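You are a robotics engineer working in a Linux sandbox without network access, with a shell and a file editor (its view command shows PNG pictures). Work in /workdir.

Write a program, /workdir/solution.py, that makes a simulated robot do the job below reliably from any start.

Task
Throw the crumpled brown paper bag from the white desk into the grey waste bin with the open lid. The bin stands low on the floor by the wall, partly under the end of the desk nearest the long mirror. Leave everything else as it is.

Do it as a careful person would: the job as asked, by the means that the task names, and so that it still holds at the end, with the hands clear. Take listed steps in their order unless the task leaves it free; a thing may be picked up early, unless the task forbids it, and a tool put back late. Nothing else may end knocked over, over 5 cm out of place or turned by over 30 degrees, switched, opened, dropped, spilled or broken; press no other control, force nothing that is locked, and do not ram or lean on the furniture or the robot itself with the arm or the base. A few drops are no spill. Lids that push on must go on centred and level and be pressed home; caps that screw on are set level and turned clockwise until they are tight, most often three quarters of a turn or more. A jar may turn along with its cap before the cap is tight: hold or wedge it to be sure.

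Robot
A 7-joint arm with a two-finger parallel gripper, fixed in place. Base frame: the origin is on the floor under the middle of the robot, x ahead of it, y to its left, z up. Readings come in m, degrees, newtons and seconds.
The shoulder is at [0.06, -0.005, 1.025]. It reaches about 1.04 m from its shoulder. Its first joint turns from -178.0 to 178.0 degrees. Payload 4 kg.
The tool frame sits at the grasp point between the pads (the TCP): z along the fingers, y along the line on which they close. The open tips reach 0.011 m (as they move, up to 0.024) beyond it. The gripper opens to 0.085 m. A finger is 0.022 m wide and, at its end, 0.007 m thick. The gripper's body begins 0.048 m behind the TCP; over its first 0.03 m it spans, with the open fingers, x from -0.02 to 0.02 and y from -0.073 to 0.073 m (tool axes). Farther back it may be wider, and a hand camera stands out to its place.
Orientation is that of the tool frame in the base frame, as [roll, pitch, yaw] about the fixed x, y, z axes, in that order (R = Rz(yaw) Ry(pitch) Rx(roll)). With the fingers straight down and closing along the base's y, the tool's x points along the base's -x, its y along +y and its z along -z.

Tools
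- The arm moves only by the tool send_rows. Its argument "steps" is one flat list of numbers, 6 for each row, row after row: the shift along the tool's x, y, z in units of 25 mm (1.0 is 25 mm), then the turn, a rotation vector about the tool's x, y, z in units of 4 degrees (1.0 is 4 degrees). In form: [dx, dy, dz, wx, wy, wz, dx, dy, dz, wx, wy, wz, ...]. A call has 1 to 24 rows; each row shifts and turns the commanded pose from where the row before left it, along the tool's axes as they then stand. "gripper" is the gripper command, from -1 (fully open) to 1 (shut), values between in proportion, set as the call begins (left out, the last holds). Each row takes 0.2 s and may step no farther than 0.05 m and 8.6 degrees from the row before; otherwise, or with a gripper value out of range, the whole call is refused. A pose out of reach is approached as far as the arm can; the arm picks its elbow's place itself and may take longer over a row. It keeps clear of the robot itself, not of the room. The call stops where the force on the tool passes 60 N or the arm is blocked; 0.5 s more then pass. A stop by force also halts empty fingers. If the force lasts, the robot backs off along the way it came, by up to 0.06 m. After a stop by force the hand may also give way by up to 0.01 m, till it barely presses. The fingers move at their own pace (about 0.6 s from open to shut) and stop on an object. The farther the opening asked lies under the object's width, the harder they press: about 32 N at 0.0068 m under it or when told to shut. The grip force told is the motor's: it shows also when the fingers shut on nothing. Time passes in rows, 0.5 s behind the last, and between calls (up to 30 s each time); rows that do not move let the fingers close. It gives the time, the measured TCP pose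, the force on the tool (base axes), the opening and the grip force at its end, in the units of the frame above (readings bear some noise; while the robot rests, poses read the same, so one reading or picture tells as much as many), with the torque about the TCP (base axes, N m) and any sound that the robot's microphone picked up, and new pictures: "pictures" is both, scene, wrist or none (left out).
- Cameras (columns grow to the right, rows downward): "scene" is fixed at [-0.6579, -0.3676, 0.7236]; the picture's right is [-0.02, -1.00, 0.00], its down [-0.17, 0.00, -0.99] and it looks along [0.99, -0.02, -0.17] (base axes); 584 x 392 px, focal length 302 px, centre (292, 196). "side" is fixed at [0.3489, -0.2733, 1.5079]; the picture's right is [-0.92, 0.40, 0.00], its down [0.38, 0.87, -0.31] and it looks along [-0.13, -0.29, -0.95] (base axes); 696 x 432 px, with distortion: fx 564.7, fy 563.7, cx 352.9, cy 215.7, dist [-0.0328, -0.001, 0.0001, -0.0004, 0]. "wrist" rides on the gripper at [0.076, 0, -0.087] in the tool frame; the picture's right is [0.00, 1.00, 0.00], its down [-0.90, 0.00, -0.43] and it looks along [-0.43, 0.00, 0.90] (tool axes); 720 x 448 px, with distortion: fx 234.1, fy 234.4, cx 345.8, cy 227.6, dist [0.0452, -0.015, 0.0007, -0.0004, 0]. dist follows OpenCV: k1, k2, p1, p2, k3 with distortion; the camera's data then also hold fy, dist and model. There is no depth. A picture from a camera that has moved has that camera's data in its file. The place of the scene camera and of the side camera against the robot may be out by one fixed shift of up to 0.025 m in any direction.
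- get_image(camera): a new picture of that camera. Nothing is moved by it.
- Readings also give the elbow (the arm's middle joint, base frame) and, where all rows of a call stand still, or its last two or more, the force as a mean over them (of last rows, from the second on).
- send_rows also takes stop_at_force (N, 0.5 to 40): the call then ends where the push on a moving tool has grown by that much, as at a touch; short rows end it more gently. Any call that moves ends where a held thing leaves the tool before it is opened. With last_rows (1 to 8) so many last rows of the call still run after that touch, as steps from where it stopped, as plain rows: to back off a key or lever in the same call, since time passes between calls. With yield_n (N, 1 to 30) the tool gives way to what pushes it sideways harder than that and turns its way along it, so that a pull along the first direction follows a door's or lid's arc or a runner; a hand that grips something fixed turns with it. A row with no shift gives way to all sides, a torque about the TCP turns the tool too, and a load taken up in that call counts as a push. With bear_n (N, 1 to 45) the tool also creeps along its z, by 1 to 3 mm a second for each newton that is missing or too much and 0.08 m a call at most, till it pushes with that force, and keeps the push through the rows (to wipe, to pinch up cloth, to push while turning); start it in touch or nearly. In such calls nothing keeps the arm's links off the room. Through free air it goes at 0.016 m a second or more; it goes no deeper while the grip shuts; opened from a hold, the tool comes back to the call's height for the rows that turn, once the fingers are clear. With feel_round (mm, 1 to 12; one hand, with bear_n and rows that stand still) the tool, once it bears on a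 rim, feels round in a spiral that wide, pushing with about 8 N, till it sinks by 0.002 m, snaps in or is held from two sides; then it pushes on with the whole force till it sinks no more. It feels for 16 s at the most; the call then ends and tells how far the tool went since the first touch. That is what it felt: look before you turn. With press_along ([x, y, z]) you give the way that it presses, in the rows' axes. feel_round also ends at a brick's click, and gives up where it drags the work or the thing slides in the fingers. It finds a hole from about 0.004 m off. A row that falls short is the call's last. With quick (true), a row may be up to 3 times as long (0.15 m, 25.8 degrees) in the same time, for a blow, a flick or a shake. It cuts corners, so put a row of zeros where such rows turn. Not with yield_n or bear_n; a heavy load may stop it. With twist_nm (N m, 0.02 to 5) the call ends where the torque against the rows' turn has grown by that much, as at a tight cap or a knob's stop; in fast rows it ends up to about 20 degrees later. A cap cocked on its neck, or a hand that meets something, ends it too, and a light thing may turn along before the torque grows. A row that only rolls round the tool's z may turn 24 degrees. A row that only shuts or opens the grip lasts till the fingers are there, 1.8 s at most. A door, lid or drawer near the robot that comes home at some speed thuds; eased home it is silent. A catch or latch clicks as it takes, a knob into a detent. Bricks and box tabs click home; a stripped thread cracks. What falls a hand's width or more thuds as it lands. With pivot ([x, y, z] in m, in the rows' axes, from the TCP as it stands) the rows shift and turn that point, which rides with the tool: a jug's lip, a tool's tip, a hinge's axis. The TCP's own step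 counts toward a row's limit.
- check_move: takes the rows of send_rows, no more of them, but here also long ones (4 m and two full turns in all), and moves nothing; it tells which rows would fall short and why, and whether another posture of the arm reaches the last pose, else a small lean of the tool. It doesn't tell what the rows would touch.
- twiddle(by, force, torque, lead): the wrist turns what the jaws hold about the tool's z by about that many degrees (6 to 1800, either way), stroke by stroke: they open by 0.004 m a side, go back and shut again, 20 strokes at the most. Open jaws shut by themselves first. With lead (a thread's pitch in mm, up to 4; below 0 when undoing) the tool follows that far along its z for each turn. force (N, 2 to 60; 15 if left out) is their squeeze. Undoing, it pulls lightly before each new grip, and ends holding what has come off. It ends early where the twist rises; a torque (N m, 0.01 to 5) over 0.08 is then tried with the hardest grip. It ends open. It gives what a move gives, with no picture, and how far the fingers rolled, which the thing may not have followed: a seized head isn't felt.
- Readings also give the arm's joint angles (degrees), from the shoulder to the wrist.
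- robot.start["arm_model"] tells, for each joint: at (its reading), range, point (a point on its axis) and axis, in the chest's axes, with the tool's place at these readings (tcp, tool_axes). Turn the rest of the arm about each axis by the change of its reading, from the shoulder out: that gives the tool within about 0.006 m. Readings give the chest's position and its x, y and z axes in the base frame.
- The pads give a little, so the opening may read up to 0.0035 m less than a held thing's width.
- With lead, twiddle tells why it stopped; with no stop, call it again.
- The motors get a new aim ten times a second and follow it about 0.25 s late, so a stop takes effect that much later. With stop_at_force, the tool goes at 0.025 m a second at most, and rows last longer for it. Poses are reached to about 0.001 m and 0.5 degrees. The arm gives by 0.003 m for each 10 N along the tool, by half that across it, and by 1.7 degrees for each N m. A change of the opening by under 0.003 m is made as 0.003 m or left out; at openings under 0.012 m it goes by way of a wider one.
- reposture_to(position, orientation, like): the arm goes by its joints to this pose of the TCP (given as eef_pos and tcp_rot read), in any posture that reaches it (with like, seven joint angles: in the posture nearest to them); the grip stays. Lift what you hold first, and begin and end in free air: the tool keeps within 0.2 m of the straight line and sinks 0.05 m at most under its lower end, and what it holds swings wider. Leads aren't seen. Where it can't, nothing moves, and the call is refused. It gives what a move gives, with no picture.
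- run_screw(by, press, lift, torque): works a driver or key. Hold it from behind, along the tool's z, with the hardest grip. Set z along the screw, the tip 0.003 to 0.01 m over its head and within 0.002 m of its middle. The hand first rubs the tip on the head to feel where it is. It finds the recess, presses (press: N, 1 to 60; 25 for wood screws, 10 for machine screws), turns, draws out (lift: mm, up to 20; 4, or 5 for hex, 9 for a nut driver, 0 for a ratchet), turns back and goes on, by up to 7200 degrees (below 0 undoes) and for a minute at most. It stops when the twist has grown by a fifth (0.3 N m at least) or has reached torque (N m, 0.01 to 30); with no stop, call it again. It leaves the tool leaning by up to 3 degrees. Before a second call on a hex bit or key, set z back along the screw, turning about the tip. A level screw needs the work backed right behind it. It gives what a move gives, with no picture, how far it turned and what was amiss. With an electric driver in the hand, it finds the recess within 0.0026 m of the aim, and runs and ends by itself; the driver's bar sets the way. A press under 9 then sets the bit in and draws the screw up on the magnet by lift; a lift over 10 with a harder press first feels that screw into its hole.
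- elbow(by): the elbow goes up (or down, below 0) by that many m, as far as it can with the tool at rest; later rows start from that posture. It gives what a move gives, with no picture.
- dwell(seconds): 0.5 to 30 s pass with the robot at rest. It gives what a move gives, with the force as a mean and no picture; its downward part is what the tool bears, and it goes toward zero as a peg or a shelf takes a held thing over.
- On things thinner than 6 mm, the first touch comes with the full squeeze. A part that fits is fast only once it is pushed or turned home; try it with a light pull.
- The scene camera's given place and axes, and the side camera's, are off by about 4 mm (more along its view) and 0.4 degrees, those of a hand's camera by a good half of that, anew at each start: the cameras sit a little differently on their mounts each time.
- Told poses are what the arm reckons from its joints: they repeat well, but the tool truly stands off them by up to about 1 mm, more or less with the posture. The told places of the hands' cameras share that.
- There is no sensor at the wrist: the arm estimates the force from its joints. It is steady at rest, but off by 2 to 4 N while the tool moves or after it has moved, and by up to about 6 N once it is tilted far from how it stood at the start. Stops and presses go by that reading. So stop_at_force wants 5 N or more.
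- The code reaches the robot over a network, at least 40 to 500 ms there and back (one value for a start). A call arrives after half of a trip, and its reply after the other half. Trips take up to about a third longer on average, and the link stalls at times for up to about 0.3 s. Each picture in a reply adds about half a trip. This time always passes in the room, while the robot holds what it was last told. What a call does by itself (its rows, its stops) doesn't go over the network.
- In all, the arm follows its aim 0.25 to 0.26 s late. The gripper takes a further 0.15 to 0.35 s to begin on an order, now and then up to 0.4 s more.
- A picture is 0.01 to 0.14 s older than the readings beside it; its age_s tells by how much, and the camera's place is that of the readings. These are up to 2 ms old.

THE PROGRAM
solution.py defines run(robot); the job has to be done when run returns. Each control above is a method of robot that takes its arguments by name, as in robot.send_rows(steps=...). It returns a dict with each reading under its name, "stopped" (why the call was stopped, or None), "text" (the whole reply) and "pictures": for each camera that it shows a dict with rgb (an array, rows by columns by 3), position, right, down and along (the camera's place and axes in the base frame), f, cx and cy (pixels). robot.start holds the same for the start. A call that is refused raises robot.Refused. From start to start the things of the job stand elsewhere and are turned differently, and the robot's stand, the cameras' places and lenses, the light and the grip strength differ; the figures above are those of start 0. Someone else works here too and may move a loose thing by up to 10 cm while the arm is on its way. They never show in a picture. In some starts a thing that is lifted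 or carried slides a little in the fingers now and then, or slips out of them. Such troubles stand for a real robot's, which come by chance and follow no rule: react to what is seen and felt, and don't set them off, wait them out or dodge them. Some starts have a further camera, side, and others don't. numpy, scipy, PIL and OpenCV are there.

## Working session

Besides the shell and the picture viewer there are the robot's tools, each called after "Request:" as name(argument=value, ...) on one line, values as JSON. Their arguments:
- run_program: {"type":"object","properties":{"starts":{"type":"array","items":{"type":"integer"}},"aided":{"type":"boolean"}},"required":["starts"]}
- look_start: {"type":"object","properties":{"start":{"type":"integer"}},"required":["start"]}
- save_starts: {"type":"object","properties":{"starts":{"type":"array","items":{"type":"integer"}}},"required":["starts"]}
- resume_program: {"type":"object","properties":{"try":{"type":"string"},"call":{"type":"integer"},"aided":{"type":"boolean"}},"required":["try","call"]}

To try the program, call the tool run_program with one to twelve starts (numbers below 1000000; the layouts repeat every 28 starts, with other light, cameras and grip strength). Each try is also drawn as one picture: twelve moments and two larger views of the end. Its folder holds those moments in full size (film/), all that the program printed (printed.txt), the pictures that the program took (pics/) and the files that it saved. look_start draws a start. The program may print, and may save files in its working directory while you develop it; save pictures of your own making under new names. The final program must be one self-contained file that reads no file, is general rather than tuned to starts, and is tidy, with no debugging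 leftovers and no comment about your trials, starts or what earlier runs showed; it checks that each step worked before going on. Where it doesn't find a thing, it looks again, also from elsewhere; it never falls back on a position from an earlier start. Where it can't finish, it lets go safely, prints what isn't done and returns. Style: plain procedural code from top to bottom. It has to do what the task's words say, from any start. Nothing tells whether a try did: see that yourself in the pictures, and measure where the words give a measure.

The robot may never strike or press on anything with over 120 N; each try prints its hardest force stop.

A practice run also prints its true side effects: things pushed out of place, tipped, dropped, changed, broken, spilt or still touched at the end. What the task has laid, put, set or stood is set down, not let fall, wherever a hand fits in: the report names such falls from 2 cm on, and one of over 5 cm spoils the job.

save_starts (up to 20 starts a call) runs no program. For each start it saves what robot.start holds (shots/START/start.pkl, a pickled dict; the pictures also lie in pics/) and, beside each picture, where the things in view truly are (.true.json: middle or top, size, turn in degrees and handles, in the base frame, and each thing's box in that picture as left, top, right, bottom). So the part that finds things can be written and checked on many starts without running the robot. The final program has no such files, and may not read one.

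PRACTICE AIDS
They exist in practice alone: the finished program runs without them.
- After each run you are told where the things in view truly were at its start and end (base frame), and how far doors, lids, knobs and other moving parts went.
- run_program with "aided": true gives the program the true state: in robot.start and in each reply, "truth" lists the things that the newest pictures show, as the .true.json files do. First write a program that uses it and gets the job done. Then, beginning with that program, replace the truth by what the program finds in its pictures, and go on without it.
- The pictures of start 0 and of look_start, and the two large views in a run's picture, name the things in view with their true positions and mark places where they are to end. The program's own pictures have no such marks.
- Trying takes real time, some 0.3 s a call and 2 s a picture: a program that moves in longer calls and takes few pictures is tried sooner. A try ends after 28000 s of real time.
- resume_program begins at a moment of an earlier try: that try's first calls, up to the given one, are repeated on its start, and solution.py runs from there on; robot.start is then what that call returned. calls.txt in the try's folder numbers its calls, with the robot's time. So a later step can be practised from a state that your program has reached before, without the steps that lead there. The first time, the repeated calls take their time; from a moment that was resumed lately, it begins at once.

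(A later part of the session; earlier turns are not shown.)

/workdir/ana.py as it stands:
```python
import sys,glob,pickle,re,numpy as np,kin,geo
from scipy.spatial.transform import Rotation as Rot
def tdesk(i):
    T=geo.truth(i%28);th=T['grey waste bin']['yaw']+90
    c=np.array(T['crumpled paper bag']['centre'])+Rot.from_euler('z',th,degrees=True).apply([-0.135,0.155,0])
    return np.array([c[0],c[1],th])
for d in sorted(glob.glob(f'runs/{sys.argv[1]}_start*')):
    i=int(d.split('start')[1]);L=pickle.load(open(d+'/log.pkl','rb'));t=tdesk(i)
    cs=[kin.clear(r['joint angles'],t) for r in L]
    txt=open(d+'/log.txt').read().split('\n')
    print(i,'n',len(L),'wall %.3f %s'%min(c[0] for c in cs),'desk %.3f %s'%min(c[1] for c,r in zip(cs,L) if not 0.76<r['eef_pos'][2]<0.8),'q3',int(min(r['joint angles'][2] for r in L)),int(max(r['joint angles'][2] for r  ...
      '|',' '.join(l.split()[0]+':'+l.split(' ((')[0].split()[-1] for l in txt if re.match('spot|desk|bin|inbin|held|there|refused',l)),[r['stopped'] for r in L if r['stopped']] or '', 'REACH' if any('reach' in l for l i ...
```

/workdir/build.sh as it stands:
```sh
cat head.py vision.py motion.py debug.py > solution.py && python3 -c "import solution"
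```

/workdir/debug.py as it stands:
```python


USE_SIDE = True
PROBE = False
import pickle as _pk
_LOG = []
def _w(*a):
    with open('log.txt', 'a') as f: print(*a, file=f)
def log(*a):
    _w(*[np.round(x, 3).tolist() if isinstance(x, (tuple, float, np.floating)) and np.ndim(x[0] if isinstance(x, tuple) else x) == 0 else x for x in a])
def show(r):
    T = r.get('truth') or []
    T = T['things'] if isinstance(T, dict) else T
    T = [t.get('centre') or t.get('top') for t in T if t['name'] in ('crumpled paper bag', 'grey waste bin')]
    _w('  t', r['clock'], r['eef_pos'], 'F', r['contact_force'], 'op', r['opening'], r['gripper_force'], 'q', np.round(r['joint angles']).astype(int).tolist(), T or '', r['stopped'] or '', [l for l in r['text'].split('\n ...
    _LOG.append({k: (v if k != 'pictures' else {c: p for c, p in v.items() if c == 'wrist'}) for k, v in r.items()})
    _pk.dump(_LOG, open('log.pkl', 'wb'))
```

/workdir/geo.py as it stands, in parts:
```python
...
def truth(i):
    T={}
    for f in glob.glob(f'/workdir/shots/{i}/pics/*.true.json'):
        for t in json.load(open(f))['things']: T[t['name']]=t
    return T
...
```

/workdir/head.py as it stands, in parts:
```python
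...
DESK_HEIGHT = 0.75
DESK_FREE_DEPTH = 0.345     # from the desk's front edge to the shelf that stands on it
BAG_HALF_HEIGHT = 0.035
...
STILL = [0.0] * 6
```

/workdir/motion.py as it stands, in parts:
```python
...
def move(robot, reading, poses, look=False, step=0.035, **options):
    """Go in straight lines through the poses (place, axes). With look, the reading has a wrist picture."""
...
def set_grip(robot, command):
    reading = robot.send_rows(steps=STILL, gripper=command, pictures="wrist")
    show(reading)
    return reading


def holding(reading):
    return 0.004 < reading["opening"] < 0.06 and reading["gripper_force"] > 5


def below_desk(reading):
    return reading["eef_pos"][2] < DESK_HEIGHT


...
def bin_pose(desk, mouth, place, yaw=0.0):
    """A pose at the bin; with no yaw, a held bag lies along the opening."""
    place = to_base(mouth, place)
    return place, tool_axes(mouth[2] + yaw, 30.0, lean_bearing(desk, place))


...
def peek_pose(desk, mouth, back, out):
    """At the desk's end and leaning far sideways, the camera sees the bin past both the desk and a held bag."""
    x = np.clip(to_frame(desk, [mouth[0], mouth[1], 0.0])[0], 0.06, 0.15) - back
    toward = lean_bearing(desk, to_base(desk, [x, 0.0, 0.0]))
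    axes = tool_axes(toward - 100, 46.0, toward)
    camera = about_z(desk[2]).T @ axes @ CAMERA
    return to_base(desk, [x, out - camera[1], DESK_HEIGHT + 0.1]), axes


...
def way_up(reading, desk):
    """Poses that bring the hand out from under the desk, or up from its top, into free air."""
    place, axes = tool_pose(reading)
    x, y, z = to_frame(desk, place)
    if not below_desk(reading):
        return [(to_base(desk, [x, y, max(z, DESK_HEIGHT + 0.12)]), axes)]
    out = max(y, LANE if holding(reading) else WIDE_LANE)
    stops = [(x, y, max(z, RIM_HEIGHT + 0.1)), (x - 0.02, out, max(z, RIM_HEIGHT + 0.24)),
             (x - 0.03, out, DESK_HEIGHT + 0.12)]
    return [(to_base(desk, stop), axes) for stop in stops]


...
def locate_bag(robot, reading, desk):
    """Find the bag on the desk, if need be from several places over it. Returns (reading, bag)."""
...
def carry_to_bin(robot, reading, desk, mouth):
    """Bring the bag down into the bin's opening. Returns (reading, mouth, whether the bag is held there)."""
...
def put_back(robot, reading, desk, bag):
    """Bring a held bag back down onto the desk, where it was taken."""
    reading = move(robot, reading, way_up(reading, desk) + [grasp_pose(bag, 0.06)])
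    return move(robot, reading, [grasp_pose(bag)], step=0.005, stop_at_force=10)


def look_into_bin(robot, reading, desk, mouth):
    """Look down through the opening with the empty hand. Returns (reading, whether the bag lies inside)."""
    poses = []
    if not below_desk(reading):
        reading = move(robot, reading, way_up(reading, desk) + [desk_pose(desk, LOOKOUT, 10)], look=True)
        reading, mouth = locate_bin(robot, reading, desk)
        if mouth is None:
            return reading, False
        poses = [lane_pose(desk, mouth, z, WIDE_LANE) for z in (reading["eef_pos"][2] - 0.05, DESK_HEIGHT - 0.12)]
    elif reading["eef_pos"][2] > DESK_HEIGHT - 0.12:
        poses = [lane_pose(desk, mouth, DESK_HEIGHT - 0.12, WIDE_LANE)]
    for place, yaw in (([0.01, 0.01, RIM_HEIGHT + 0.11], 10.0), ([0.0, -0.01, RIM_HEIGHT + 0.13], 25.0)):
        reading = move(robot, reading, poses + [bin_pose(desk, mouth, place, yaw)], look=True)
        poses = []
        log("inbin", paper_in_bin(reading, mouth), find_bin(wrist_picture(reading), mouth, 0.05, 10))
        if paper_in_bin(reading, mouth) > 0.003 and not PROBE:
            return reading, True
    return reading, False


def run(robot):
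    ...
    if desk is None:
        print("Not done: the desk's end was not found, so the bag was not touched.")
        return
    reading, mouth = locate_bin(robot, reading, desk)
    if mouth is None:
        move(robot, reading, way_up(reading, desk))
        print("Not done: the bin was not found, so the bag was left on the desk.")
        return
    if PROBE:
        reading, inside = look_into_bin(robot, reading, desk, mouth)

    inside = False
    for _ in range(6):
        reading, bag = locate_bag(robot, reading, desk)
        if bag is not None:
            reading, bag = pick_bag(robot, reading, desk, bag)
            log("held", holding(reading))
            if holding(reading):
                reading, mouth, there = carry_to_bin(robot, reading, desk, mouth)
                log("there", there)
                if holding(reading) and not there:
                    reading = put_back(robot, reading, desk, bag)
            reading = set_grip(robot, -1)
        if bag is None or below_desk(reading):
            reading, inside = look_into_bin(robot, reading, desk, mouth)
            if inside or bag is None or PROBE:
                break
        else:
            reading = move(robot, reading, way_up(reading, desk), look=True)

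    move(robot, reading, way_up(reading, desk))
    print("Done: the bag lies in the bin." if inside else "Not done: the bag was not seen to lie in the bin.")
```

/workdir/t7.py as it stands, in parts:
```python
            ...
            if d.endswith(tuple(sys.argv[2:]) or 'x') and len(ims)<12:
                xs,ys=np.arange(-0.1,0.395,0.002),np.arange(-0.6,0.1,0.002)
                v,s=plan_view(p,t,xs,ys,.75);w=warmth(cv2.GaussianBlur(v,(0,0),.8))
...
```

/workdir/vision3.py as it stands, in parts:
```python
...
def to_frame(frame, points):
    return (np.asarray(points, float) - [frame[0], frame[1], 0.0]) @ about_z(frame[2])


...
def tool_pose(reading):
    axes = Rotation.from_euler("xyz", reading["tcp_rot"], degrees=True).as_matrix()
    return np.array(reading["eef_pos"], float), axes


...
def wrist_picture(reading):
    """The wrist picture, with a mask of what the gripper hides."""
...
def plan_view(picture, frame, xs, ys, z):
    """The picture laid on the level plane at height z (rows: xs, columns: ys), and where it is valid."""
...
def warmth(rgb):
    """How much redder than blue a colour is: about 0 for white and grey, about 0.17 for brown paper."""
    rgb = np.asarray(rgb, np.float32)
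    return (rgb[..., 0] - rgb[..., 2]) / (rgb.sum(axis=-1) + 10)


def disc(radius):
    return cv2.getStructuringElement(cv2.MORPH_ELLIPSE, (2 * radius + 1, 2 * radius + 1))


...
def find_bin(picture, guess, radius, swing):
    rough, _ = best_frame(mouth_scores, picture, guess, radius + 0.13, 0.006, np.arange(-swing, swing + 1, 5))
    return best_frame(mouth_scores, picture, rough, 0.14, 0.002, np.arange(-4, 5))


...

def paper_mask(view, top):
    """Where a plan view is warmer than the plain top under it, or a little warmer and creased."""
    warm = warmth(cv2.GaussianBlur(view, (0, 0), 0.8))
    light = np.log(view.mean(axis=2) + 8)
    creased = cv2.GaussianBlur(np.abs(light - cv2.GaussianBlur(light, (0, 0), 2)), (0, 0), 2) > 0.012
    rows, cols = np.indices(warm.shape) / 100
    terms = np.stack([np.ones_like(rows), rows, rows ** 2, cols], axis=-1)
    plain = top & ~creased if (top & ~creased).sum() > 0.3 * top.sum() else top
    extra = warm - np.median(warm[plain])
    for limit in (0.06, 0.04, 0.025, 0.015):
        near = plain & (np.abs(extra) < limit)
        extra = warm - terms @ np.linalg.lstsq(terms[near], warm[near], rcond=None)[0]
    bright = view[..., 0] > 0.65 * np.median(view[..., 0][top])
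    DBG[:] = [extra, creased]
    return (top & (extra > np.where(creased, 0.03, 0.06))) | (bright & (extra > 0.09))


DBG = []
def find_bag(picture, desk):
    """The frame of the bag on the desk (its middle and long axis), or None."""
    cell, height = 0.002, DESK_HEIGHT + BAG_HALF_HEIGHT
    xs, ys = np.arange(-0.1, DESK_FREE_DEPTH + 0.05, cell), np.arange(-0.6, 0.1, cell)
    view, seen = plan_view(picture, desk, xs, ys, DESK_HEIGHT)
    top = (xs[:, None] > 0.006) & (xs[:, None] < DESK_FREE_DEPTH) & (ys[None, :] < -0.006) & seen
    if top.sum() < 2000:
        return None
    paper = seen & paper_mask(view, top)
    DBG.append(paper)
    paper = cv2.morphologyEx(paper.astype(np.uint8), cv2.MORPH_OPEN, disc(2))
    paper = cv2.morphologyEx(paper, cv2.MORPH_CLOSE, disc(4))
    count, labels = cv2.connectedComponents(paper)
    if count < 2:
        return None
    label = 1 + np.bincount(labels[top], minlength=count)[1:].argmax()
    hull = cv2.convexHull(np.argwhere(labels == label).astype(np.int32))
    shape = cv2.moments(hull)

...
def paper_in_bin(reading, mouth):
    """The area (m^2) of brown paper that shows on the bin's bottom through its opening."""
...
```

View /workdir/pics/m.jpg

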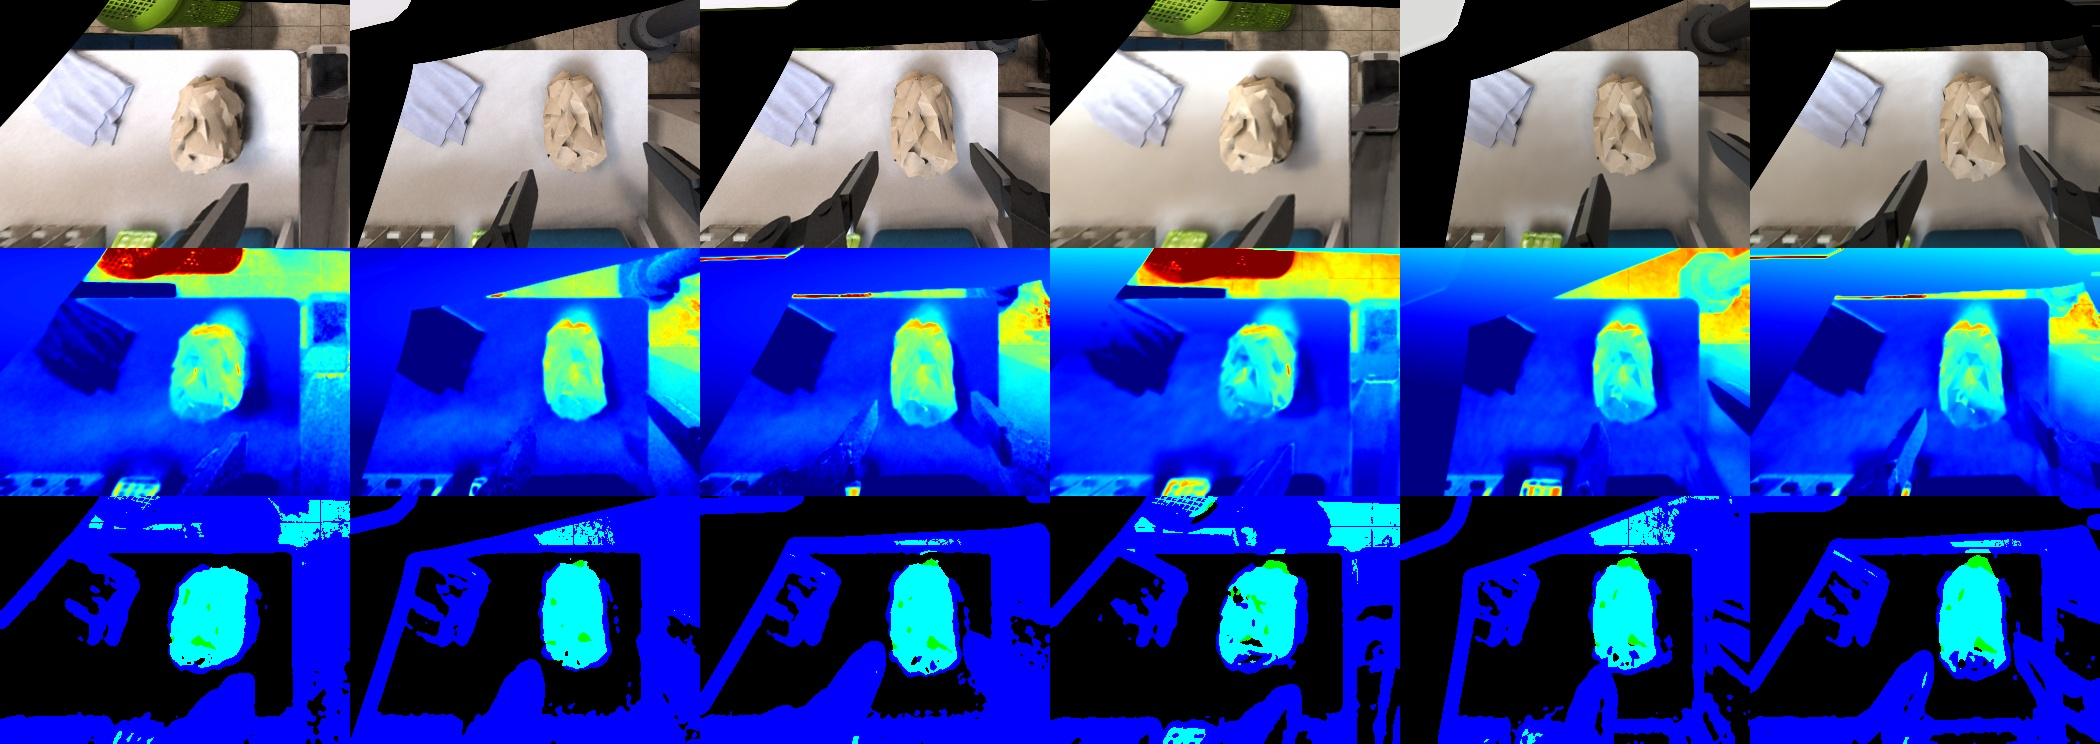

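```bash
cd /workdir && python3 - <<'E'
v=open('vision.py').read()
a=v.index("def find_bag(");b=v.index("    paper = cv2.morphologyEx(paper.astype(np.uint8), cv2.MORPH_OPEN, disc(2))")
new='''def paper_mask(view, top):
    """Where a plan view is creased, and warmer than the smoothly shaded top around it."""
    light = cv2.GaussianBlur(np.log(view.mean(axis=2) + 8), (0, 0), 0.7)
    relief = cv2.GaussianBlur(np.abs(light - cv2.GaussianBlur(light, (0, 0), 2)), (0, 0), 2)
    smooth = relief <= max(0.008, 2 * np.percentile(relief[top], 30))
    creased = cv2.erode(cv2.dilate((~smooth).astype(np.uint8), disc(5)), disc(8)) > 0
    warm = warmth(cv2.GaussianBlur(view, (0, 0), 0.8))
    rows, cols = np.indices(warm.shape) / 100
    terms = np.stack([np.ones_like(rows), rows, rows ** 2, cols], axis=-1)
    extra = warm - np.median(warm[top & smooth])
    for limit in (0.06, 0.04, 0.025, 0.015):
        plain = top & smooth & (np.abs(extra) < limit)
        extra = warm - terms @ np.linalg.lstsq(terms[plain], warm[plain], rcond=None)[0]
    DBG[:] = [extra, creased]
    return creased & (extra > 0.03)


DBG = []
def find_bag(picture, desk):
    """The frame of the bag on the desk (its middle and long axis), or None."""
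    cell, height = 0.002, DESK_HEIGHT + BAG_HALF_HEIGHT
    xs, ys = np.arange(-0.07, DESK_FREE_DEPTH, cell), np.arange(-0.6, 0.07, cell)
    view, seen = plan_view(picture, desk, xs, ys, DESK_HEIGHT)
    top = (xs[:, None] > 0.006) & (ys[None, :] < -0.006) & seen
    if top.sum() < 2000:
        return None
    paper = seen & paper_mask(view, top)
    if not (paper & top).any():
        return None
    red = view[..., 0]
    paper &= top | (red > 0.85 * np.median(red[paper & top]))      # past the edge, the floor is darker
    DBG.append(paper)
'''
open('vision3.py','w').write(v[:a]+new+v[b:])
E
sed -i "s/np.arange(-0.1,0.395,0.002),np.arange(-0.6,0.1,0.002)/np.arange(-0.07,0.345,0.002),np.arange(-0.6,0.07,0.002)/" t7.py; python3 t7.py vision3.py 211 start58
```

```text
runs/007_start2 1 [ 15.  -16.4]
runs/007_start36 1 [  8.8 -14.4]
runs/007_start58 1 [ 19.  -18.6]
runs/007_start64 1 [ 16.  -17.8]
runs/008_start120 0 [nan nan]
runs/008_start120 1 [nan nan]
runs/008_start120 2 [nan nan]
runs/008_start124 1 [  9.5 -14.3]
runs/008_start124 2 [  9.1 -14.9]
runs/009_start200 1 [ 11.6 -15.7]
runs/009_start201 1 [  7.1 -16.1]
runs/009_start204 1 [ 18.8 -17.8]
runs/009_start206 1 [  6.  -12.4]
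runs/009_start207 1 [ 14.6 -16.5]
runs/009_start208 2 [13.8 -3. ]
runs/009_start209 1 [ 11.2 -17.1]
runs/009_start210 1 [ 13.1 -15.3]
runs/009_start211 1 [ 16.7 -14.4]
runs/009_start211 2 [14.1  0.4]
runs/009_start211 3 [15.4 -0.9]
0.85 26 3.6 15.4 1.8 2.0
0.89 26 5.3 14.1 0.7 2.4
0.95 41 8.2 19.0 -10.2 5.1
```

View /workdir/pics/m.jpg

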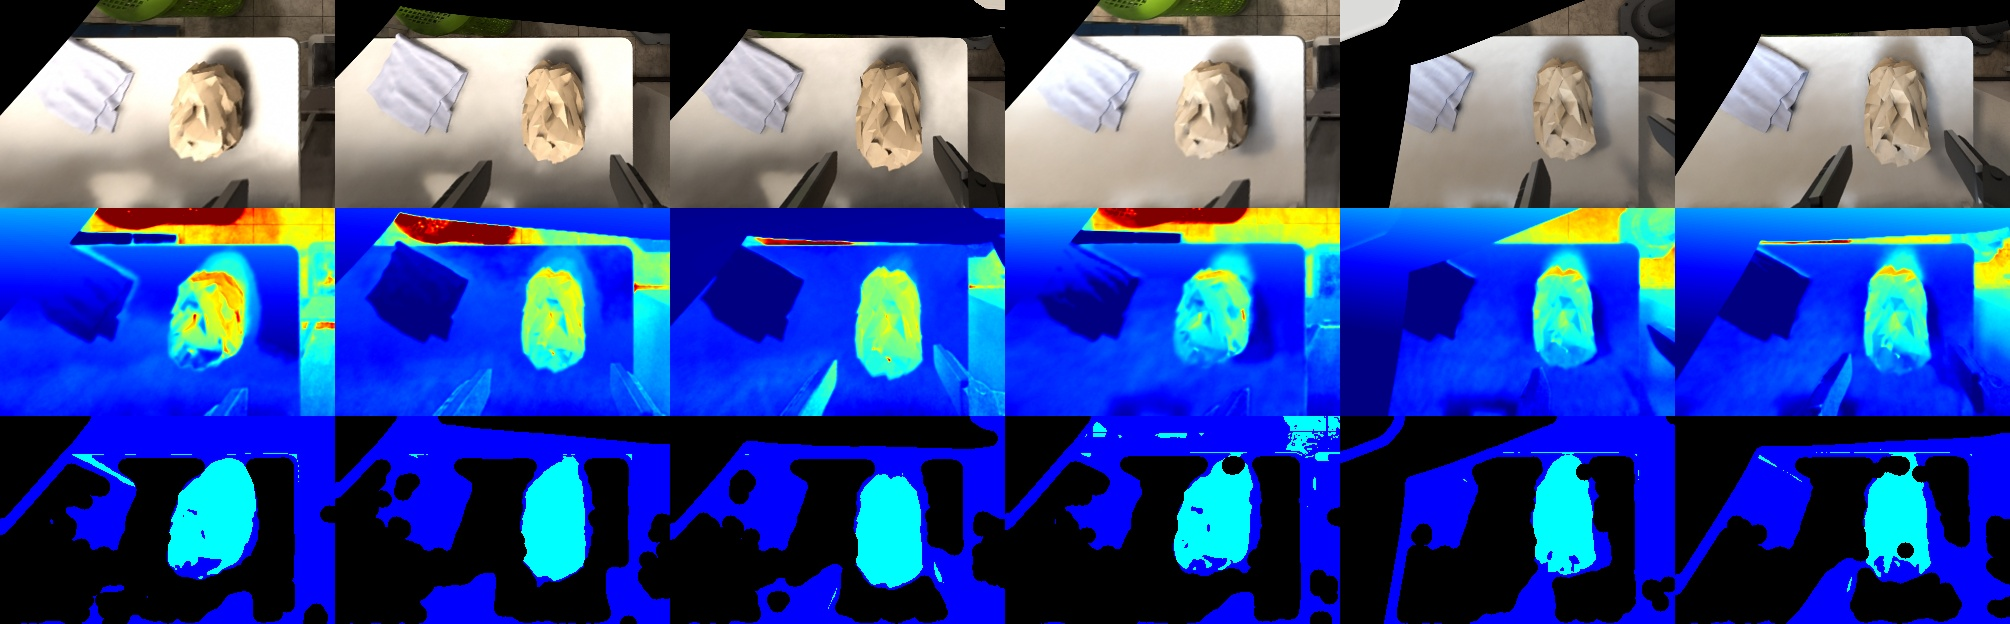

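```bash
cd /workdir && python3 - <<'E'
v=open('vision3.py').read()
a=v.index("def paper_mask(");b=v.index("DBG = []")
new='''def paper_mask(view, top):
    """Where a plan view is warmer than the smoothly shaded top. Shadows and uncreased parts need more warmth."""
    light = cv2.GaussianBlur(np.log(view.mean(axis=2) + 8), (0, 0), 0.7)
    relief = cv2.GaussianBlur(np.abs(light - cv2.GaussianBlur(light, (0, 0), 2)), (0, 0), 2)
    smooth = relief <= max(0.008, 2 * np.percentile(relief[top], 30))
    warm = warmth(cv2.GaussianBlur(view, (0, 0), 0.8))
    rows, cols = np.indices(warm.shape) / 100
    terms = np.stack([np.ones_like(rows), rows, rows ** 2, cols], axis=-1)
    extra = warm - np.median(warm[top & smooth])
    for limit in (0.06, 0.04, 0.025, 0.015):
        plain = top & smooth & (np.abs(extra) < limit)
        extra = warm - terms @ np.linalg.lstsq(terms[plain], warm[plain], rcond=None)[0]
    shade = terms @ np.linalg.lstsq(terms[plain], light[plain], rcond=None)[0] - light
    DBG[:] = [extra, ~smooth]
    return extra > 0.03 + 0.03 * smooth + np.clip(0.08 * shade, 0, 0.06)


'''
open('vision3.py','w').write(v[:a]+new+v[b:])
E
python3 t7.py vision3.py 211 start58
```

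```text
runs/007_start58 1 [ 15.8 -14.1]
runs/008_start120 0 [nan nan]
runs/008_start120 1 [nan nan]
runs/008_start120 2 [nan nan]
0.85 26 4.4 8.2 3.8 1.1
0.89 26 3.0 5.6 3.0 1.1
0.95 41 5.5 15.8 -4.0 3.1
```

View /workdir/pics/m.jpg

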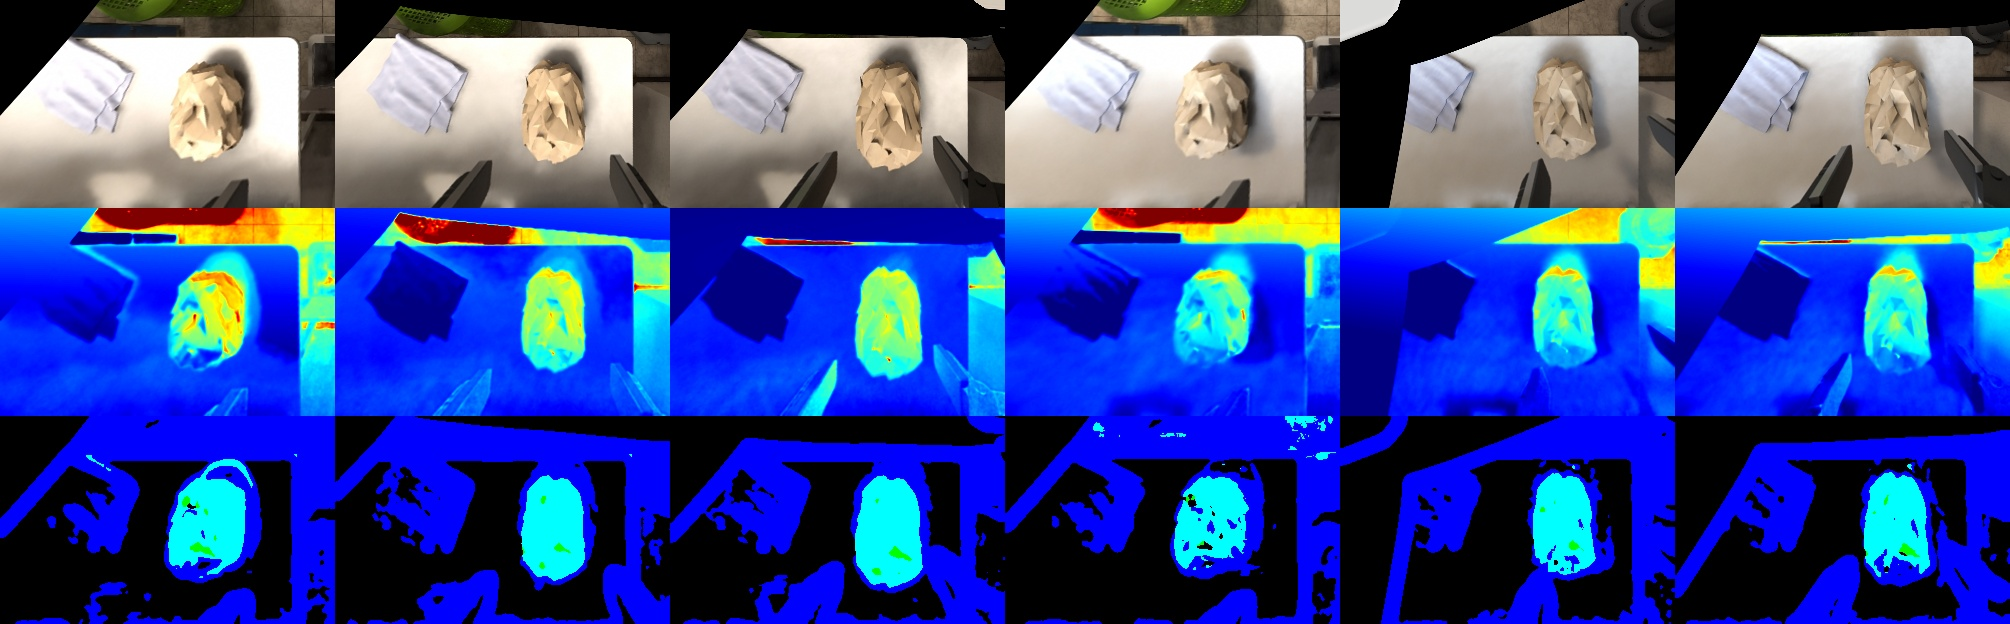

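```bash
cd /workdir && python3 - <<'E'
v=open('vision3.py').read()
v=v.replace("    DBG[:] = [extra, ~smooth]\n","").replace("DBG = []\n","").replace("    DBG.append(paper)\n","")
open('vision.py','w').write(v)
m=open('motion.py').read()
m=m.replace("(x - 0.03, out, DESK_HEIGHT + 0.12)]","(min(x - 0.03, 0.15), out, DESK_HEIGHT + 0.12)]")
open('motion.py','w').write(m)
E
cat > inject.py <<'E'


_run = run
class Faulty:
    def __init__(s, robot, n):
        s.r, s.n, s.last = robot, n, robot.start
    def __getattr__(s, k):
        return getattr(s.r, k)
    def send_rows(s, steps, **o):
        k = len(steps) // 6
        if s.n is not None and holding(s.last) and 'gripper' not in o:
            if k >= s.n:
                o.pop('pictures', None)
                s.r.send_rows(steps=steps[:6 * max(s.n, 1)], **o)
                s.n = None
                r = s.r.send_rows(steps=STILL * 3, gripper=-0.3)
                log('INJECT slip at', r['eef_pos'])
                r = s.r.send_rows(steps=STILL, gripper=1)
                s.last = r = {**r, 'stopped': 'held thing left'}
                return r
            s.n -= k
        s.last = s.r.send_rows(steps=steps, **o)
        return s.last

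_pick = pick_bag
def moved_pick(robot, reading, desk, bag):
    global pick_bag
    pick_bag = _pick
    back = tool_pose(reading)
    reading, bag = _pick(robot, reading, desk, bag)
    a = RNG.uniform(0, 2 * np.pi); t = RNG.uniform(-45, 45)
    new = (bag[0] + 0.095 * np.cos(a), bag[1] + 0.095 * np.sin(a), bag[2] + t)
    log('INJECT move to', tuple(to_frame(desk, [new[0], new[1], 0])), t)
    reading = put_back(robot, reading, desk, new)
    reading = set_grip(robot, -1)
    reading = move(robot, reading, way_up(reading, desk) + [back], look=True)
    return _pick(robot, reading, desk, bag)

def run(robot):
    global RNG, pick_bag
    RNG = np.random.default_rng(int(abs(sum(robot.start['joint angles'])) * 1000))
    if MODE == 'slip':
        n = int(RNG.integers(3, 30)); log('INJECT n', n)
        _run(Faulty(robot, n))
    else:
        pick_bag = moved_pick
        _run(robot)
E
cat > build.sh <<'E'
cat head.py vision.py motion.py debug.py > solution.py
if [ -n "$1" ]; then cat inject.py >> solution.py; echo "MODE = '$1'" >> solution.py; fi
python3 -c "import solution"
E
sh build.sh slip
```

```text
(no output)
```

Request:
run_program(starts=[300,301,302,303,304,305,306,307], aided=true)

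```text
start 300: the program ran to its end; ended at 63 s after 27 calls; force stops 0; side effects: none; picture: runs/010_start300/film.png
truly, at the start (base frame, m): crumpled paper bag middle [0.298, -0.659, 0.783]; grey waste bin top [0.326, -0.501, 0.009], turned -90.0 degrees
truly, at the end (base frame, m): crumpled paper bag middle [0.352, -0.53, 0.043]; grey waste bin top [0.326, -0.501, 0.009], turned -90.0 degrees; black ballpoint pen middle [0.547, -0.57, 0.968], turned -90.0 degrees; green game counter middle [0.512, -0.628, 0.95], turned -128.0 degrees; orange pencil middle [0.552, -0.553, 0.995], turned -90.0 degrees; red game counter middle [0.52, -0.636, 0.914], turned -89.0 degrees; pink game counter middle [0.522, -0.629, 0.938], turned -82.0 degrees; pink game counter middle [0.529, -0.627, 0.924], turned -83.0 degrees; orange game counter middle [0.533, -0.629, 0.907], turned -90.0 degrees; blue ballpoint pen middle [0.548, -0.584, 0.974], turned -90.0 degrees; yellow game counter middle [0.534, -0.623, 0.946], turned -82.0 degrees; pen cup middle [0.57, -0.573, 0.954], turned -90.0 degrees; yellow highlighter middle [0.57, -0.557, 0.979], turned -90.0 degrees; purple game counter middle [0.516, -0.647, 0.943], turned -77.0 degrees; black ballpoint pen middle [0.536, -0.638, 0.788], turned -91.0 degrees; clear plastic cup middle [0.533, -0.642, 0.95], turned -90.0 degrees
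truly, parts that move: bin lid turns from 0 (shut) to 92 (open) degrees: 92 at the start, 92 to 92 on the way, 92 at the end; bin button slides from 0 (shut) to 5 (open) mm: -0 at the start, -0 to -0 on the way, -0 at the end
Done: the bag lies in the bin.

start 301: the program ran to its end; ended at 40 s after 17 calls; force stops 0; side effects: none; picture: runs/010_start301/film.png
truly, at the start (base frame, m): crumpled paper bag middle [0.398, -0.659, 0.783]; grey waste bin top [0.371, -0.501, 0.009], turned -90.0 degrees; orange pencil middle [0.652, -0.553, 0.995], turned -90.0 degrees
truly, at the end (base frame, m): crumpled paper bag middle [0.394, -0.547, 0.059]; grey waste bin top [0.372, -0.501, 0.009], turned -90.0 degrees; black ballpoint pen middle [0.647, -0.57, 0.968], turned -90.0 degrees; red game counter middle [0.62, -0.636, 0.914], turned -89.0 degrees; orange pencil middle [0.652, -0.553, 0.995], turned -90.0 degrees; blue ballpoint pen middle [0.648, -0.584, 0.974], turned -90.0 degrees; pen cup middle [0.67, -0.573, 0.954], turned -90.0 degrees; yellow highlighter middle [0.67, -0.557, 0.979], turned -90.0 degrees; clear plastic cup middle [0.633, -0.642, 0.95], turned -90.0 degrees; black ballpoint pen middle [0.636, -0.638, 0.788], turned -91.0 degrees; black ballpoint pen middle [0.664, -0.597, 0.979], turned -90.0 degrees; green highlighter middle [0.683, -0.565, 0.974], turned -90.0 degrees; crayon box middle [0.641, -0.645, 0.769], turned -89.0 degrees; red ballpoint pen middle [0.655, -0.635, 0.788], turned -86.0 degrees; white ballpoint pen middle [0.682, -0.595, 0.978], turned -90.0 degrees; yellow pencil middle [0.695, -0.579, 0.986], turned -90.0 degrees
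truly, parts that move: lower pink drawer slides from 0 (shut) to 90 (open) mm: 0 at the start, 0 to 0 on the way, 0 at the end; bin lid turns from 0 (shut) to 92 (open) degrees: 92 at the start, 92 to 92 on the way, 92 at the end; bin button slides from 0 (shut) to 5 (open) mm: -0 at the start, -0 to -0 on the way, -0 at the end
Done: the bag lies in the bin.

start 302: the program ran to its end; ended at 44 s after 17 calls; force stops 0; side effects: none; picture: runs/010_start302/film.png
truly, at the start (base frame, m): crumpled paper bag middle [0.348, -0.659, 0.783]; grey waste bin top [0.421, -0.501, 0.009], turned -90.0 degrees
truly, at the end (base frame, m): crumpled paper bag middle [0.456, -0.508, 0.046]; grey waste bin top [0.421, -0.501, 0.009], turned -90.0 degrees; black ballpoint pen middle [0.597, -0.57, 0.968], turned -90.0 degrees; green game counter middle [0.562, -0.628, 0.95], turned -128.0 degrees; orange pencil middle [0.602, -0.553, 0.995], turned -90.0 degrees; red game counter middle [0.57, -0.636, 0.914], turned -89.0 degrees; pink game counter middle [0.572, -0.629, 0.938], turned -82.0 degrees; pink game counter middle [0.579, -0.627, 0.924], turned -83.0 degrees; blue ballpoint pen middle [0.598, -0.584, 0.974], turned -90.0 degrees; orange game counter middle [0.583, -0.629, 0.907], turned -90.0 degrees; yellow game counter middle [0.567, -0.64, 0.93], turned -88.0 degrees; pen cup middle [0.62, -0.573, 0.954], turned -90.0 degrees; yellow game counter middle [0.584, -0.623, 0.946], turned -82.0 degrees; yellow highlighter middle [0.62, -0.557, 0.979], turned -90.0 degrees; purple game counter middle [0.566, -0.647, 0.943], turned -77.0 degrees; yellow game counter middle [0.572, -0.652, 0.919], turned -89.0 degrees
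truly, parts that move: bin lid turns from 0 (shut) to 92 (open) degrees: 92 at the start, 92 to 92 on the way, 92 at the end; bin button slides from 0 (shut) to 5 (open) mm: -0 at the start, -0 to -0 on the way, -0 at the end
Done: the bag lies in the bin.

start 303: the program ran to its end; ended at 45 s after 17 calls; force stops 0; side effects: none; picture: runs/010_start303/film.png
truly, at the start (base frame, m): crumpled paper bag middle [0.348, -0.659, 0.783]; grey waste bin top [0.42, -0.501, 0.009], turned -90.0 degrees
truly, at the end (base frame, m): crumpled paper bag middle [0.391, -0.475, 0.043]; grey waste bin top [0.42, -0.501, 0.009], turned -90.0 degrees; black ballpoint pen middle [0.597, -0.57, 0.968], turned -90.0 degrees; green game counter middle [0.562, -0.628, 0.95], turned -128.0 degrees; orange pencil middle [0.602, -0.553, 0.995], turned -90.0 degrees; red game counter middle [0.57, -0.636, 0.914], turned -89.0 degrees; pink game counter middle [0.572, -0.629, 0.938], turned -82.0 degrees; pink game counter middle [0.579, -0.627, 0.924], turned -83.0 degrees; blue ballpoint pen middle [0.598, -0.584, 0.974], turned -90.0 degrees; orange game counter middle [0.583, -0.629, 0.907], turned -90.0 degrees; yellow game counter middle [0.567, -0.64, 0.93], turned -88.0 degrees; yellow game counter middle [0.584, -0.623, 0.946], turned -82.0 degrees; pen cup middle [0.62, -0.573, 0.954], turned -90.0 degrees; yellow highlighter middle [0.621, -0.557, 0.979], turned -90.0 degrees; purple game counter middle [0.567, -0.647, 0.943], turned -77.0 degrees; green game counter middle [0.59, -0.626, 0.934], turned -83.0 degrees
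truly, parts that move: bin lid turns from 0 (shut) to 92 (open) degrees: 92 at the start, 92 to 92 on the way, 92 at the end; bin button slides from 0 (shut) to 5 (open) mm: -0 at the start, -0 to -0 on the way, -0 at the end
Done: the bag lies in the bin.

start 304: the program ran to its end; ended at 66 s after 27 calls; force stops 0; side effects: none; picture: runs/010_start304/film.png
truly, at the start (base frame, m): crumpled paper bag middle [0.398, -0.609, 0.783]; grey waste bin top [0.443, -0.451, 0.009], turned -90.0 degrees; green game counter middle [0.612, -0.578, 0.95], turned -128.0 degrees; orange pencil middle [0.652, -0.503, 0.995], turned -90.0 degrees; black ballpoint pen middle [0.647, -0.52, 0.968], turned -90.0 degrees; pink game counter middle [0.622, -0.579, 0.938], turned -82.0 degrees; yellow game counter middle [0.617, -0.59, 0.93], turned -88.0 degrees; blue ballpoint pen middle [0.648, -0.534, 0.974], turned -90.0 degrees
truly, at the end (base frame, m): crumpled paper bag middle [0.403, -0.482, 0.064]; grey waste bin top [0.443, -0.451, 0.009], turned -90.0 degrees; black ballpoint pen middle [0.647, -0.52, 0.968], turned -90.0 degrees; green game counter middle [0.612, -0.578, 0.95], turned -128.0 degrees; orange pencil middle [0.652, -0.503, 0.995], turned -90.0 degrees; red game counter middle [0.62, -0.586, 0.914], turned -89.0 degrees; pink game counter middle [0.622, -0.579, 0.938], turned -82.0 degrees; pink game counter middle [0.629, -0.577, 0.924], turned -83.0 degrees; blue ballpoint pen middle [0.648, -0.534, 0.974], turned -90.0 degrees; orange game counter middle [0.633, -0.579, 0.907], turned -90.0 degrees; yellow game counter middle [0.617, -0.59, 0.93], turned -88.0 degrees; pen cup middle [0.67, -0.523, 0.954],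 turned -90.0 degrees; yellow highlighter middle [0.671, -0.507, 0.979], turned -90.0 degrees; purple game counter middle [0.617, -0.597, 0.943], turned -77.0 degrees; green game counter middle [0.64, -0.576, 0.934], turned -83.0 degrees; yellow game counter middle [0.623, -0.602, 0.919], turned -89.0 degrees
truly, parts that move: bin lid turns from 0 (shut) to 92 (open) degrees: 92 at the start, 92 to 92 on the way, 92 at the end; bin button slides from 0 (shut) to 5 (open) mm: -0 at the start, -0 to -0 on the way, -0 at the end
Done: the bag lies in the bin.

start 305: the program ran to its end; ended at 71 s after 27 calls; force stops 0; side effects: none; picture: runs/010_start305/film.png
truly, at the start (base frame, m): crumpled paper bag middle [0.398, -0.659, 0.783]; grey waste bin top [0.486, -0.501, 0.009], turned -90.0 degrees; orange pencil middle [0.652, -0.553, 0.995], turned -90.0 degrees; black ballpoint pen middle [0.647, -0.57, 0.968], turned -90.0 degrees; yellow highlighter middle [0.67, -0.557, 0.979], turned -90.0 degrees
truly, at the end (base frame, m): crumpled paper bag middle [0.511, -0.545, 0.042]; grey waste bin top [0.486, -0.501, 0.009], turned -90.0 degrees; black ballpoint pen middle [0.647, -0.57, 0.968], turned -90.0 degrees; green game counter middle [0.612, -0.628, 0.95], turned -128.0 degrees; orange pencil middle [0.652, -0.553, 0.995], turned -90.0 degrees; red game counter middle [0.62, -0.636, 0.914], turned -89.0 degrees; pink game counter middle [0.622, -0.629, 0.938], turned -82.0 degrees; pink game counter middle [0.629, -0.627, 0.924], turned -83.0 degrees; blue ballpoint pen middle [0.648, -0.584, 0.974], turned -90.0 degrees; orange game counter middle [0.633, -0.629, 0.907], turned -90.0 degrees; yellow game counter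 middle [0.617, -0.64, 0.93], turned -88.0 degrees; pen cup middle [0.67, -0.573, 0.954], turned -90.0 degrees; yellow game counter middle [0.634, -0.623, 0.946], turned -82.0 degrees; yellow highlighter middle [0.67, -0.557, 0.979], turned -90.0 degrees; purple game counter middle [0.616, -0.647, 0.943], turned -77.0 degrees; yellow game counter middle [0.622, -0.652, 0.919], turned -89.0 degrees
truly, parts that move: bin lid turns from 0 (shut) to 92 (open) degrees: 92 at the start, 92 to 92 on the way, 92 at the end; bin button slides from 0 (shut) to 5 (open) mm: -0 at the start, -0 to -0 on the way, -0 at the end
Done: the bag lies in the bin.

start 306: the program ran to its end; ended at 51 s after 21 calls; force stops 0; side effects: none; picture: runs/010_start306/film.png
truly, at the start (base frame, m): crumpled paper bag middle [0.348, -0.659, 0.783]; grey waste bin top [0.346, -0.501, 0.009], turned -90.0 degrees
truly, at the end (base frame, m): crumpled paper bag middle [0.309, -0.488, 0.039]; grey waste bin top [0.346, -0.501, 0.009], turned -90.0 degrees; black ballpoint pen middle [0.597, -0.57, 0.968], turned -90.0 degrees; green game counter middle [0.562, -0.628, 0.95], turned -128.0 degrees; red game counter middle [0.57, -0.636, 0.914], turned -89.0 degrees; orange pencil middle [0.602, -0.553, 0.995], turned -90.0 degrees; pink game counter middle [0.572, -0.629, 0.938], turned -82.0 degrees; pink game counter middle [0.579, -0.627, 0.924], turned -83.0 degrees; yellow game counter middle [0.567, -0.64, 0.93], turned -88.0 degrees; orange game counter middle [0.583, -0.629, 0.907], turned -90.0 degrees; blue ballpoint pen middle [0.598, -0.584, 0.974], turned -90.0 degrees; yellow game counter middle [0.584, -0.623, 0.946], turned -82.0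 degrees; pen cup middle [0.62, -0.573, 0.954], turned -90.0 degrees; yellow highlighter middle [0.62, -0.557, 0.979], turned -90.0 degrees; yellow game counter middle [0.572, -0.652, 0.919], turned -89.0 degrees; clear plastic cup middle [0.583, -0.642, 0.95], turned -90.0 degrees
truly, parts that move: bin lid turns from 0 (shut) to 92 (open) degrees: 92 at the start, 92 to 92 on the way, 92 at the end; bin button slides from 0 (shut) to 5 (open) mm: -0 at the start, -0 to -0 on the way, -0 at the end
Done: the bag lies in the bin.

start 307: the program ran to its end; ended at 62 s after 26 calls; force stops 0; side effects: none; picture: runs/010_start307/film.png
truly, at the start (base frame, m): crumpled paper bag middle [0.298, -0.659, 0.783]; grey waste bin top [0.388, -0.501, 0.009], turned -90.0 degrees
truly, at the end (base frame, m): crumpled paper bag middle [0.406, -0.512, 0.045]; grey waste bin top [0.388, -0.501, 0.009], turned -90.0 degrees; black ballpoint pen middle [0.547, -0.57, 0.968], turned -90.0 degrees; green game counter middle [0.512, -0.628, 0.95], turned -128.0 degrees; orange pencil middle [0.552, -0.553, 0.995], turned -90.0 degrees; red game counter middle [0.52, -0.636, 0.914], turned -89.0 degrees; pink game counter middle [0.522, -0.629, 0.938], turned -82.0 degrees; blue ballpoint pen middle [0.548, -0.584, 0.974], turned -90.0 degrees; orange game counter middle [0.533, -0.629, 0.907], turned -90.0 degrees; yellow game counter middle [0.517, -0.64, 0.93], turned -88.0 degrees; pen cup middle [0.57, -0.573, 0.954], turned -90.0 degrees; yellow game counter middle [0.534, -0.623, 0.946], turned -82.0 degrees; yellow highlighter middle [0.57, -0.557, 0.979], turned -90.0 degrees; purple game counter middle [0.516, -0.647, 0.943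], turned -77.0 degrees; yellow game counter middle [0.522, -0.652, 0.919], turned -89.0 degrees; clear plastic cup middle [0.533, -0.642, 0.95], turned -90.0 degrees
truly, parts that move: bin lid turns from 0 (shut) to 92 (open) degrees: 92 at the start, 92 to 92 on the way, 92 at the end; bin button slides from 0 (shut) to 5 (open) mm: -0 at the start, -0 to -0 on the way, -0 at the end
Done: the bag lies in the bin.
```

```bash
cd /workdir && python3 ana.py 010; cat > t8.py <<'E'
import sys,glob,re,numpy as np,solution as S,geo
from scipy.spatial.transform import Rotation as Rot
def tdesk(i):
    T=geo.truth(i%28);th=T['grey waste bin']['yaw']+90
    c=np.array(T['crumpled paper bag']['centre'])+Rot.from_euler('z',th,degrees=True).apply([-0.135,0.155,0])
    return np.array([c[0],c[1],th])
for d in sorted(glob.glob(f'runs/{sys.argv[1]}_start*')):
    t=tdesk(int(d.split('start')[1]));o=d[-3:]
    for l in open(d+'/log.txt'):
        if l.startswith('INJECT slip'): o+=' SLIP'+str(np.round(S.to_frame(t,eval(l[15:])),2))
        if l.startswith('INJECT move'): o+=' MOVE'+l[14:].strip()
        if l.startswith('bag'):
            b=eval(l[4:]);o+=' None' if b is None else ' (%.3f %.3f %.0f)'%(*S.to_frame(t,[b[0],b[1],0])[:2],b[2]-t[2])
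        if l.startswith('held'): o+=' '+l.strip()
    print(o)
E
python3 t8.py 010
```

```text
300 n 23 wall 0.116 box desk 0.081 hand q3 -5 3 Fmax 11 | spot:1.47 spot:1.276 desk:0.965 bin:0.597 held:True there:False held:True bin:0.581 bin:0.341 there:True inbin:0.014 ['held thing left'] 
301 n 13 wall 0.163 box desk 0.048 fing q3 -1 5 Fmax 12 | spot:1.178 spot:1.312 desk:0.975 bin:0.666 held:True bin:0.622 there:False inbin:0.017 ['held thing left'] 
302 n 13 wall 0.118 box desk 0.025 fing q3 -6 4 Fmax 11 | spot:1.063 spot:1.334 desk:0.974 bin:0.625 held:True bin:0.577 there:False inbin:0.016 ['held thing left'] 
303 n 13 wall 0.118 wrist desk 0.010 fing q3 -5 5 Fmax 10 | spot:0.987 spot:1.362 desk:0.871 bin:0.701 held:True bin:0.671 there:False inbin:0.011 ['held thing left'] 
304 n 23 wall 0.124 box desk 0.070 hand q3 -3 11 Fmax 9 | spot:1.51 spot:1.355 desk:0.945 bin:0.65 held:True there:False held:True bin:0.525 bin:0.291 there:True inbin:0.009 ['held thing left'] 
305 n 23 wall 0.122 box desk 0.068 hand q3 -5 6 Fmax 12 | spot:1.195 spot:1.323 desk:0.982 bin:0.656 held:True there:False held:True bin:0.507 bin:0.3 there:True inbin:0.018 ['held thing left'] 
306 n 17 wall 0.135 box desk 0.084 hand q3 -2 5 Fmax 12 | spot:1.171 spot:1.308 desk:0.962 bin:0.664 held:True bin:0.531 there:False bin:0.65 inbin:0.01 ['held thing left'] 
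307 n 22 wall 0.104 elbow desk 0.070 hand q3 -6 7 Fmax 12 | spot:1.339 spot:1.358 desk:0.91 bin:0.634 held:False held:True bin:0.569 bin:0.321 there:True inbin:0.012 ['held thing left'] 
300 (0.128 -0.161 -12) (0.137 -0.157 2) (0.139 -0.156 4) held True SLIP[ 0.14 -0.08  0.84] (0.127 -0.060 12) (0.133 -0.051 23) (0.134 -0.048 25) held True
301 (0.130 -0.157 -4) (0.136 -0.156 2) (0.141 -0.157 2) held True SLIP[0.07 0.06 0.74]
302 (0.136 -0.159 -4) (0.137 -0.160 3) (0.140 -0.160 4) held True SLIP[0.18 0.04 0.62]
303 (0.135 -0.160 -3) (0.135 -0.158 3) (0.138 -0.158 4) held True SLIP[0.18 0.06 0.68]
304 (0.133 -0.165 -6) (0.134 -0.158 4) (0.139 -0.157 5) held True SLIP[ 0.14 -0.07  0.85] (0.155 -0.073 19) (0.148 -0.073 21) (0.153 -0.071 22) held True
305 (0.134 -0.160 -6) (0.135 -0.156 2) (0.139 -0.157 3) held True SLIP[ 0.14 -0.07  0.84] (0.133 -0.088 14) (0.129 -0.087 16) (0.133 -0.086 16) held True
306 (0.136 -0.160 -2) (0.138 -0.155 3) (0.141 -0.155 3) held True SLIP[0.09 0.07 0.82] None None None
307 (0.133 -0.164 -4) (0.134 -0.159 4) (0.137 -0.158 5) SLIP[ 0.14 -0.15  0.84] held False (0.131 -0.160 -7) (0.128 -0.160 -7) (0.131 -0.160 -7) held True
```

```bash
cd /workdir && python3 - <<'E'
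m=open('motion.py').read()
m=m.replace("[0], 0.06, 0.15) - back","[0], 0.06, 0.2) - back")
m=m.replace('''        reading = move(robot, reading, poses + [bin_pose(desk, mouth, place, yaw)], look=True)
        poses = []
        log("inbin", paper_in_bin(reading, mouth), find_bin(wrist_picture(reading), mouth, 0.05, 10))
        if paper_in_bin(reading, mouth) > 0.003 and not PROBE:
''','''        reading = move(robot, reading, poses + [bin_pose(desk, mouth, place, yaw)], look=True)
        if reading["opening"] < 0.06:
            reading = set_grip(robot, -1)
        poses = []
        log("inbin", paper_in_bin(reading, mouth))
        if 0.003 < paper_in_bin(reading, mouth) < 0.03:      # a bag stuck in the opening would look larger
''')
a=m.index("    if PROBE:\n");
m=m[:a]+'''
    inside = False
    for _ in range(6):
        reading, bag = locate_bag(robot, reading, desk)
        if bag is not None:
            reading, bag = pick_bag(robot, reading, desk, bag)
            log("held", holding(reading))
            there = False
            if holding(reading):
                reading, mouth, there = carry_to_bin(robot, reading, desk, mouth)
                log("there", there)
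            if holding(reading) and not there:
                reading = put_back(robot, reading, desk, bag)
            if there or not below_desk(reading):
                reading = set_grip(robot, -1)
        if bag is None or below_desk(reading):
            reading, inside = look_into_bin(robot, reading, desk, mouth)
            if inside or bag is None:
                break
        else:
            reading = move(robot, reading, way_up(reading, desk), look=True)

    move(robot, reading, way_up(reading, desk))
    print("Done: the bag lies in the bin." if inside else "Not done: the bag was not seen to lie in the bin.")
'''
open('motion.py','w').write(m)
E
sh build.sh move
```

```text
(no output)
```

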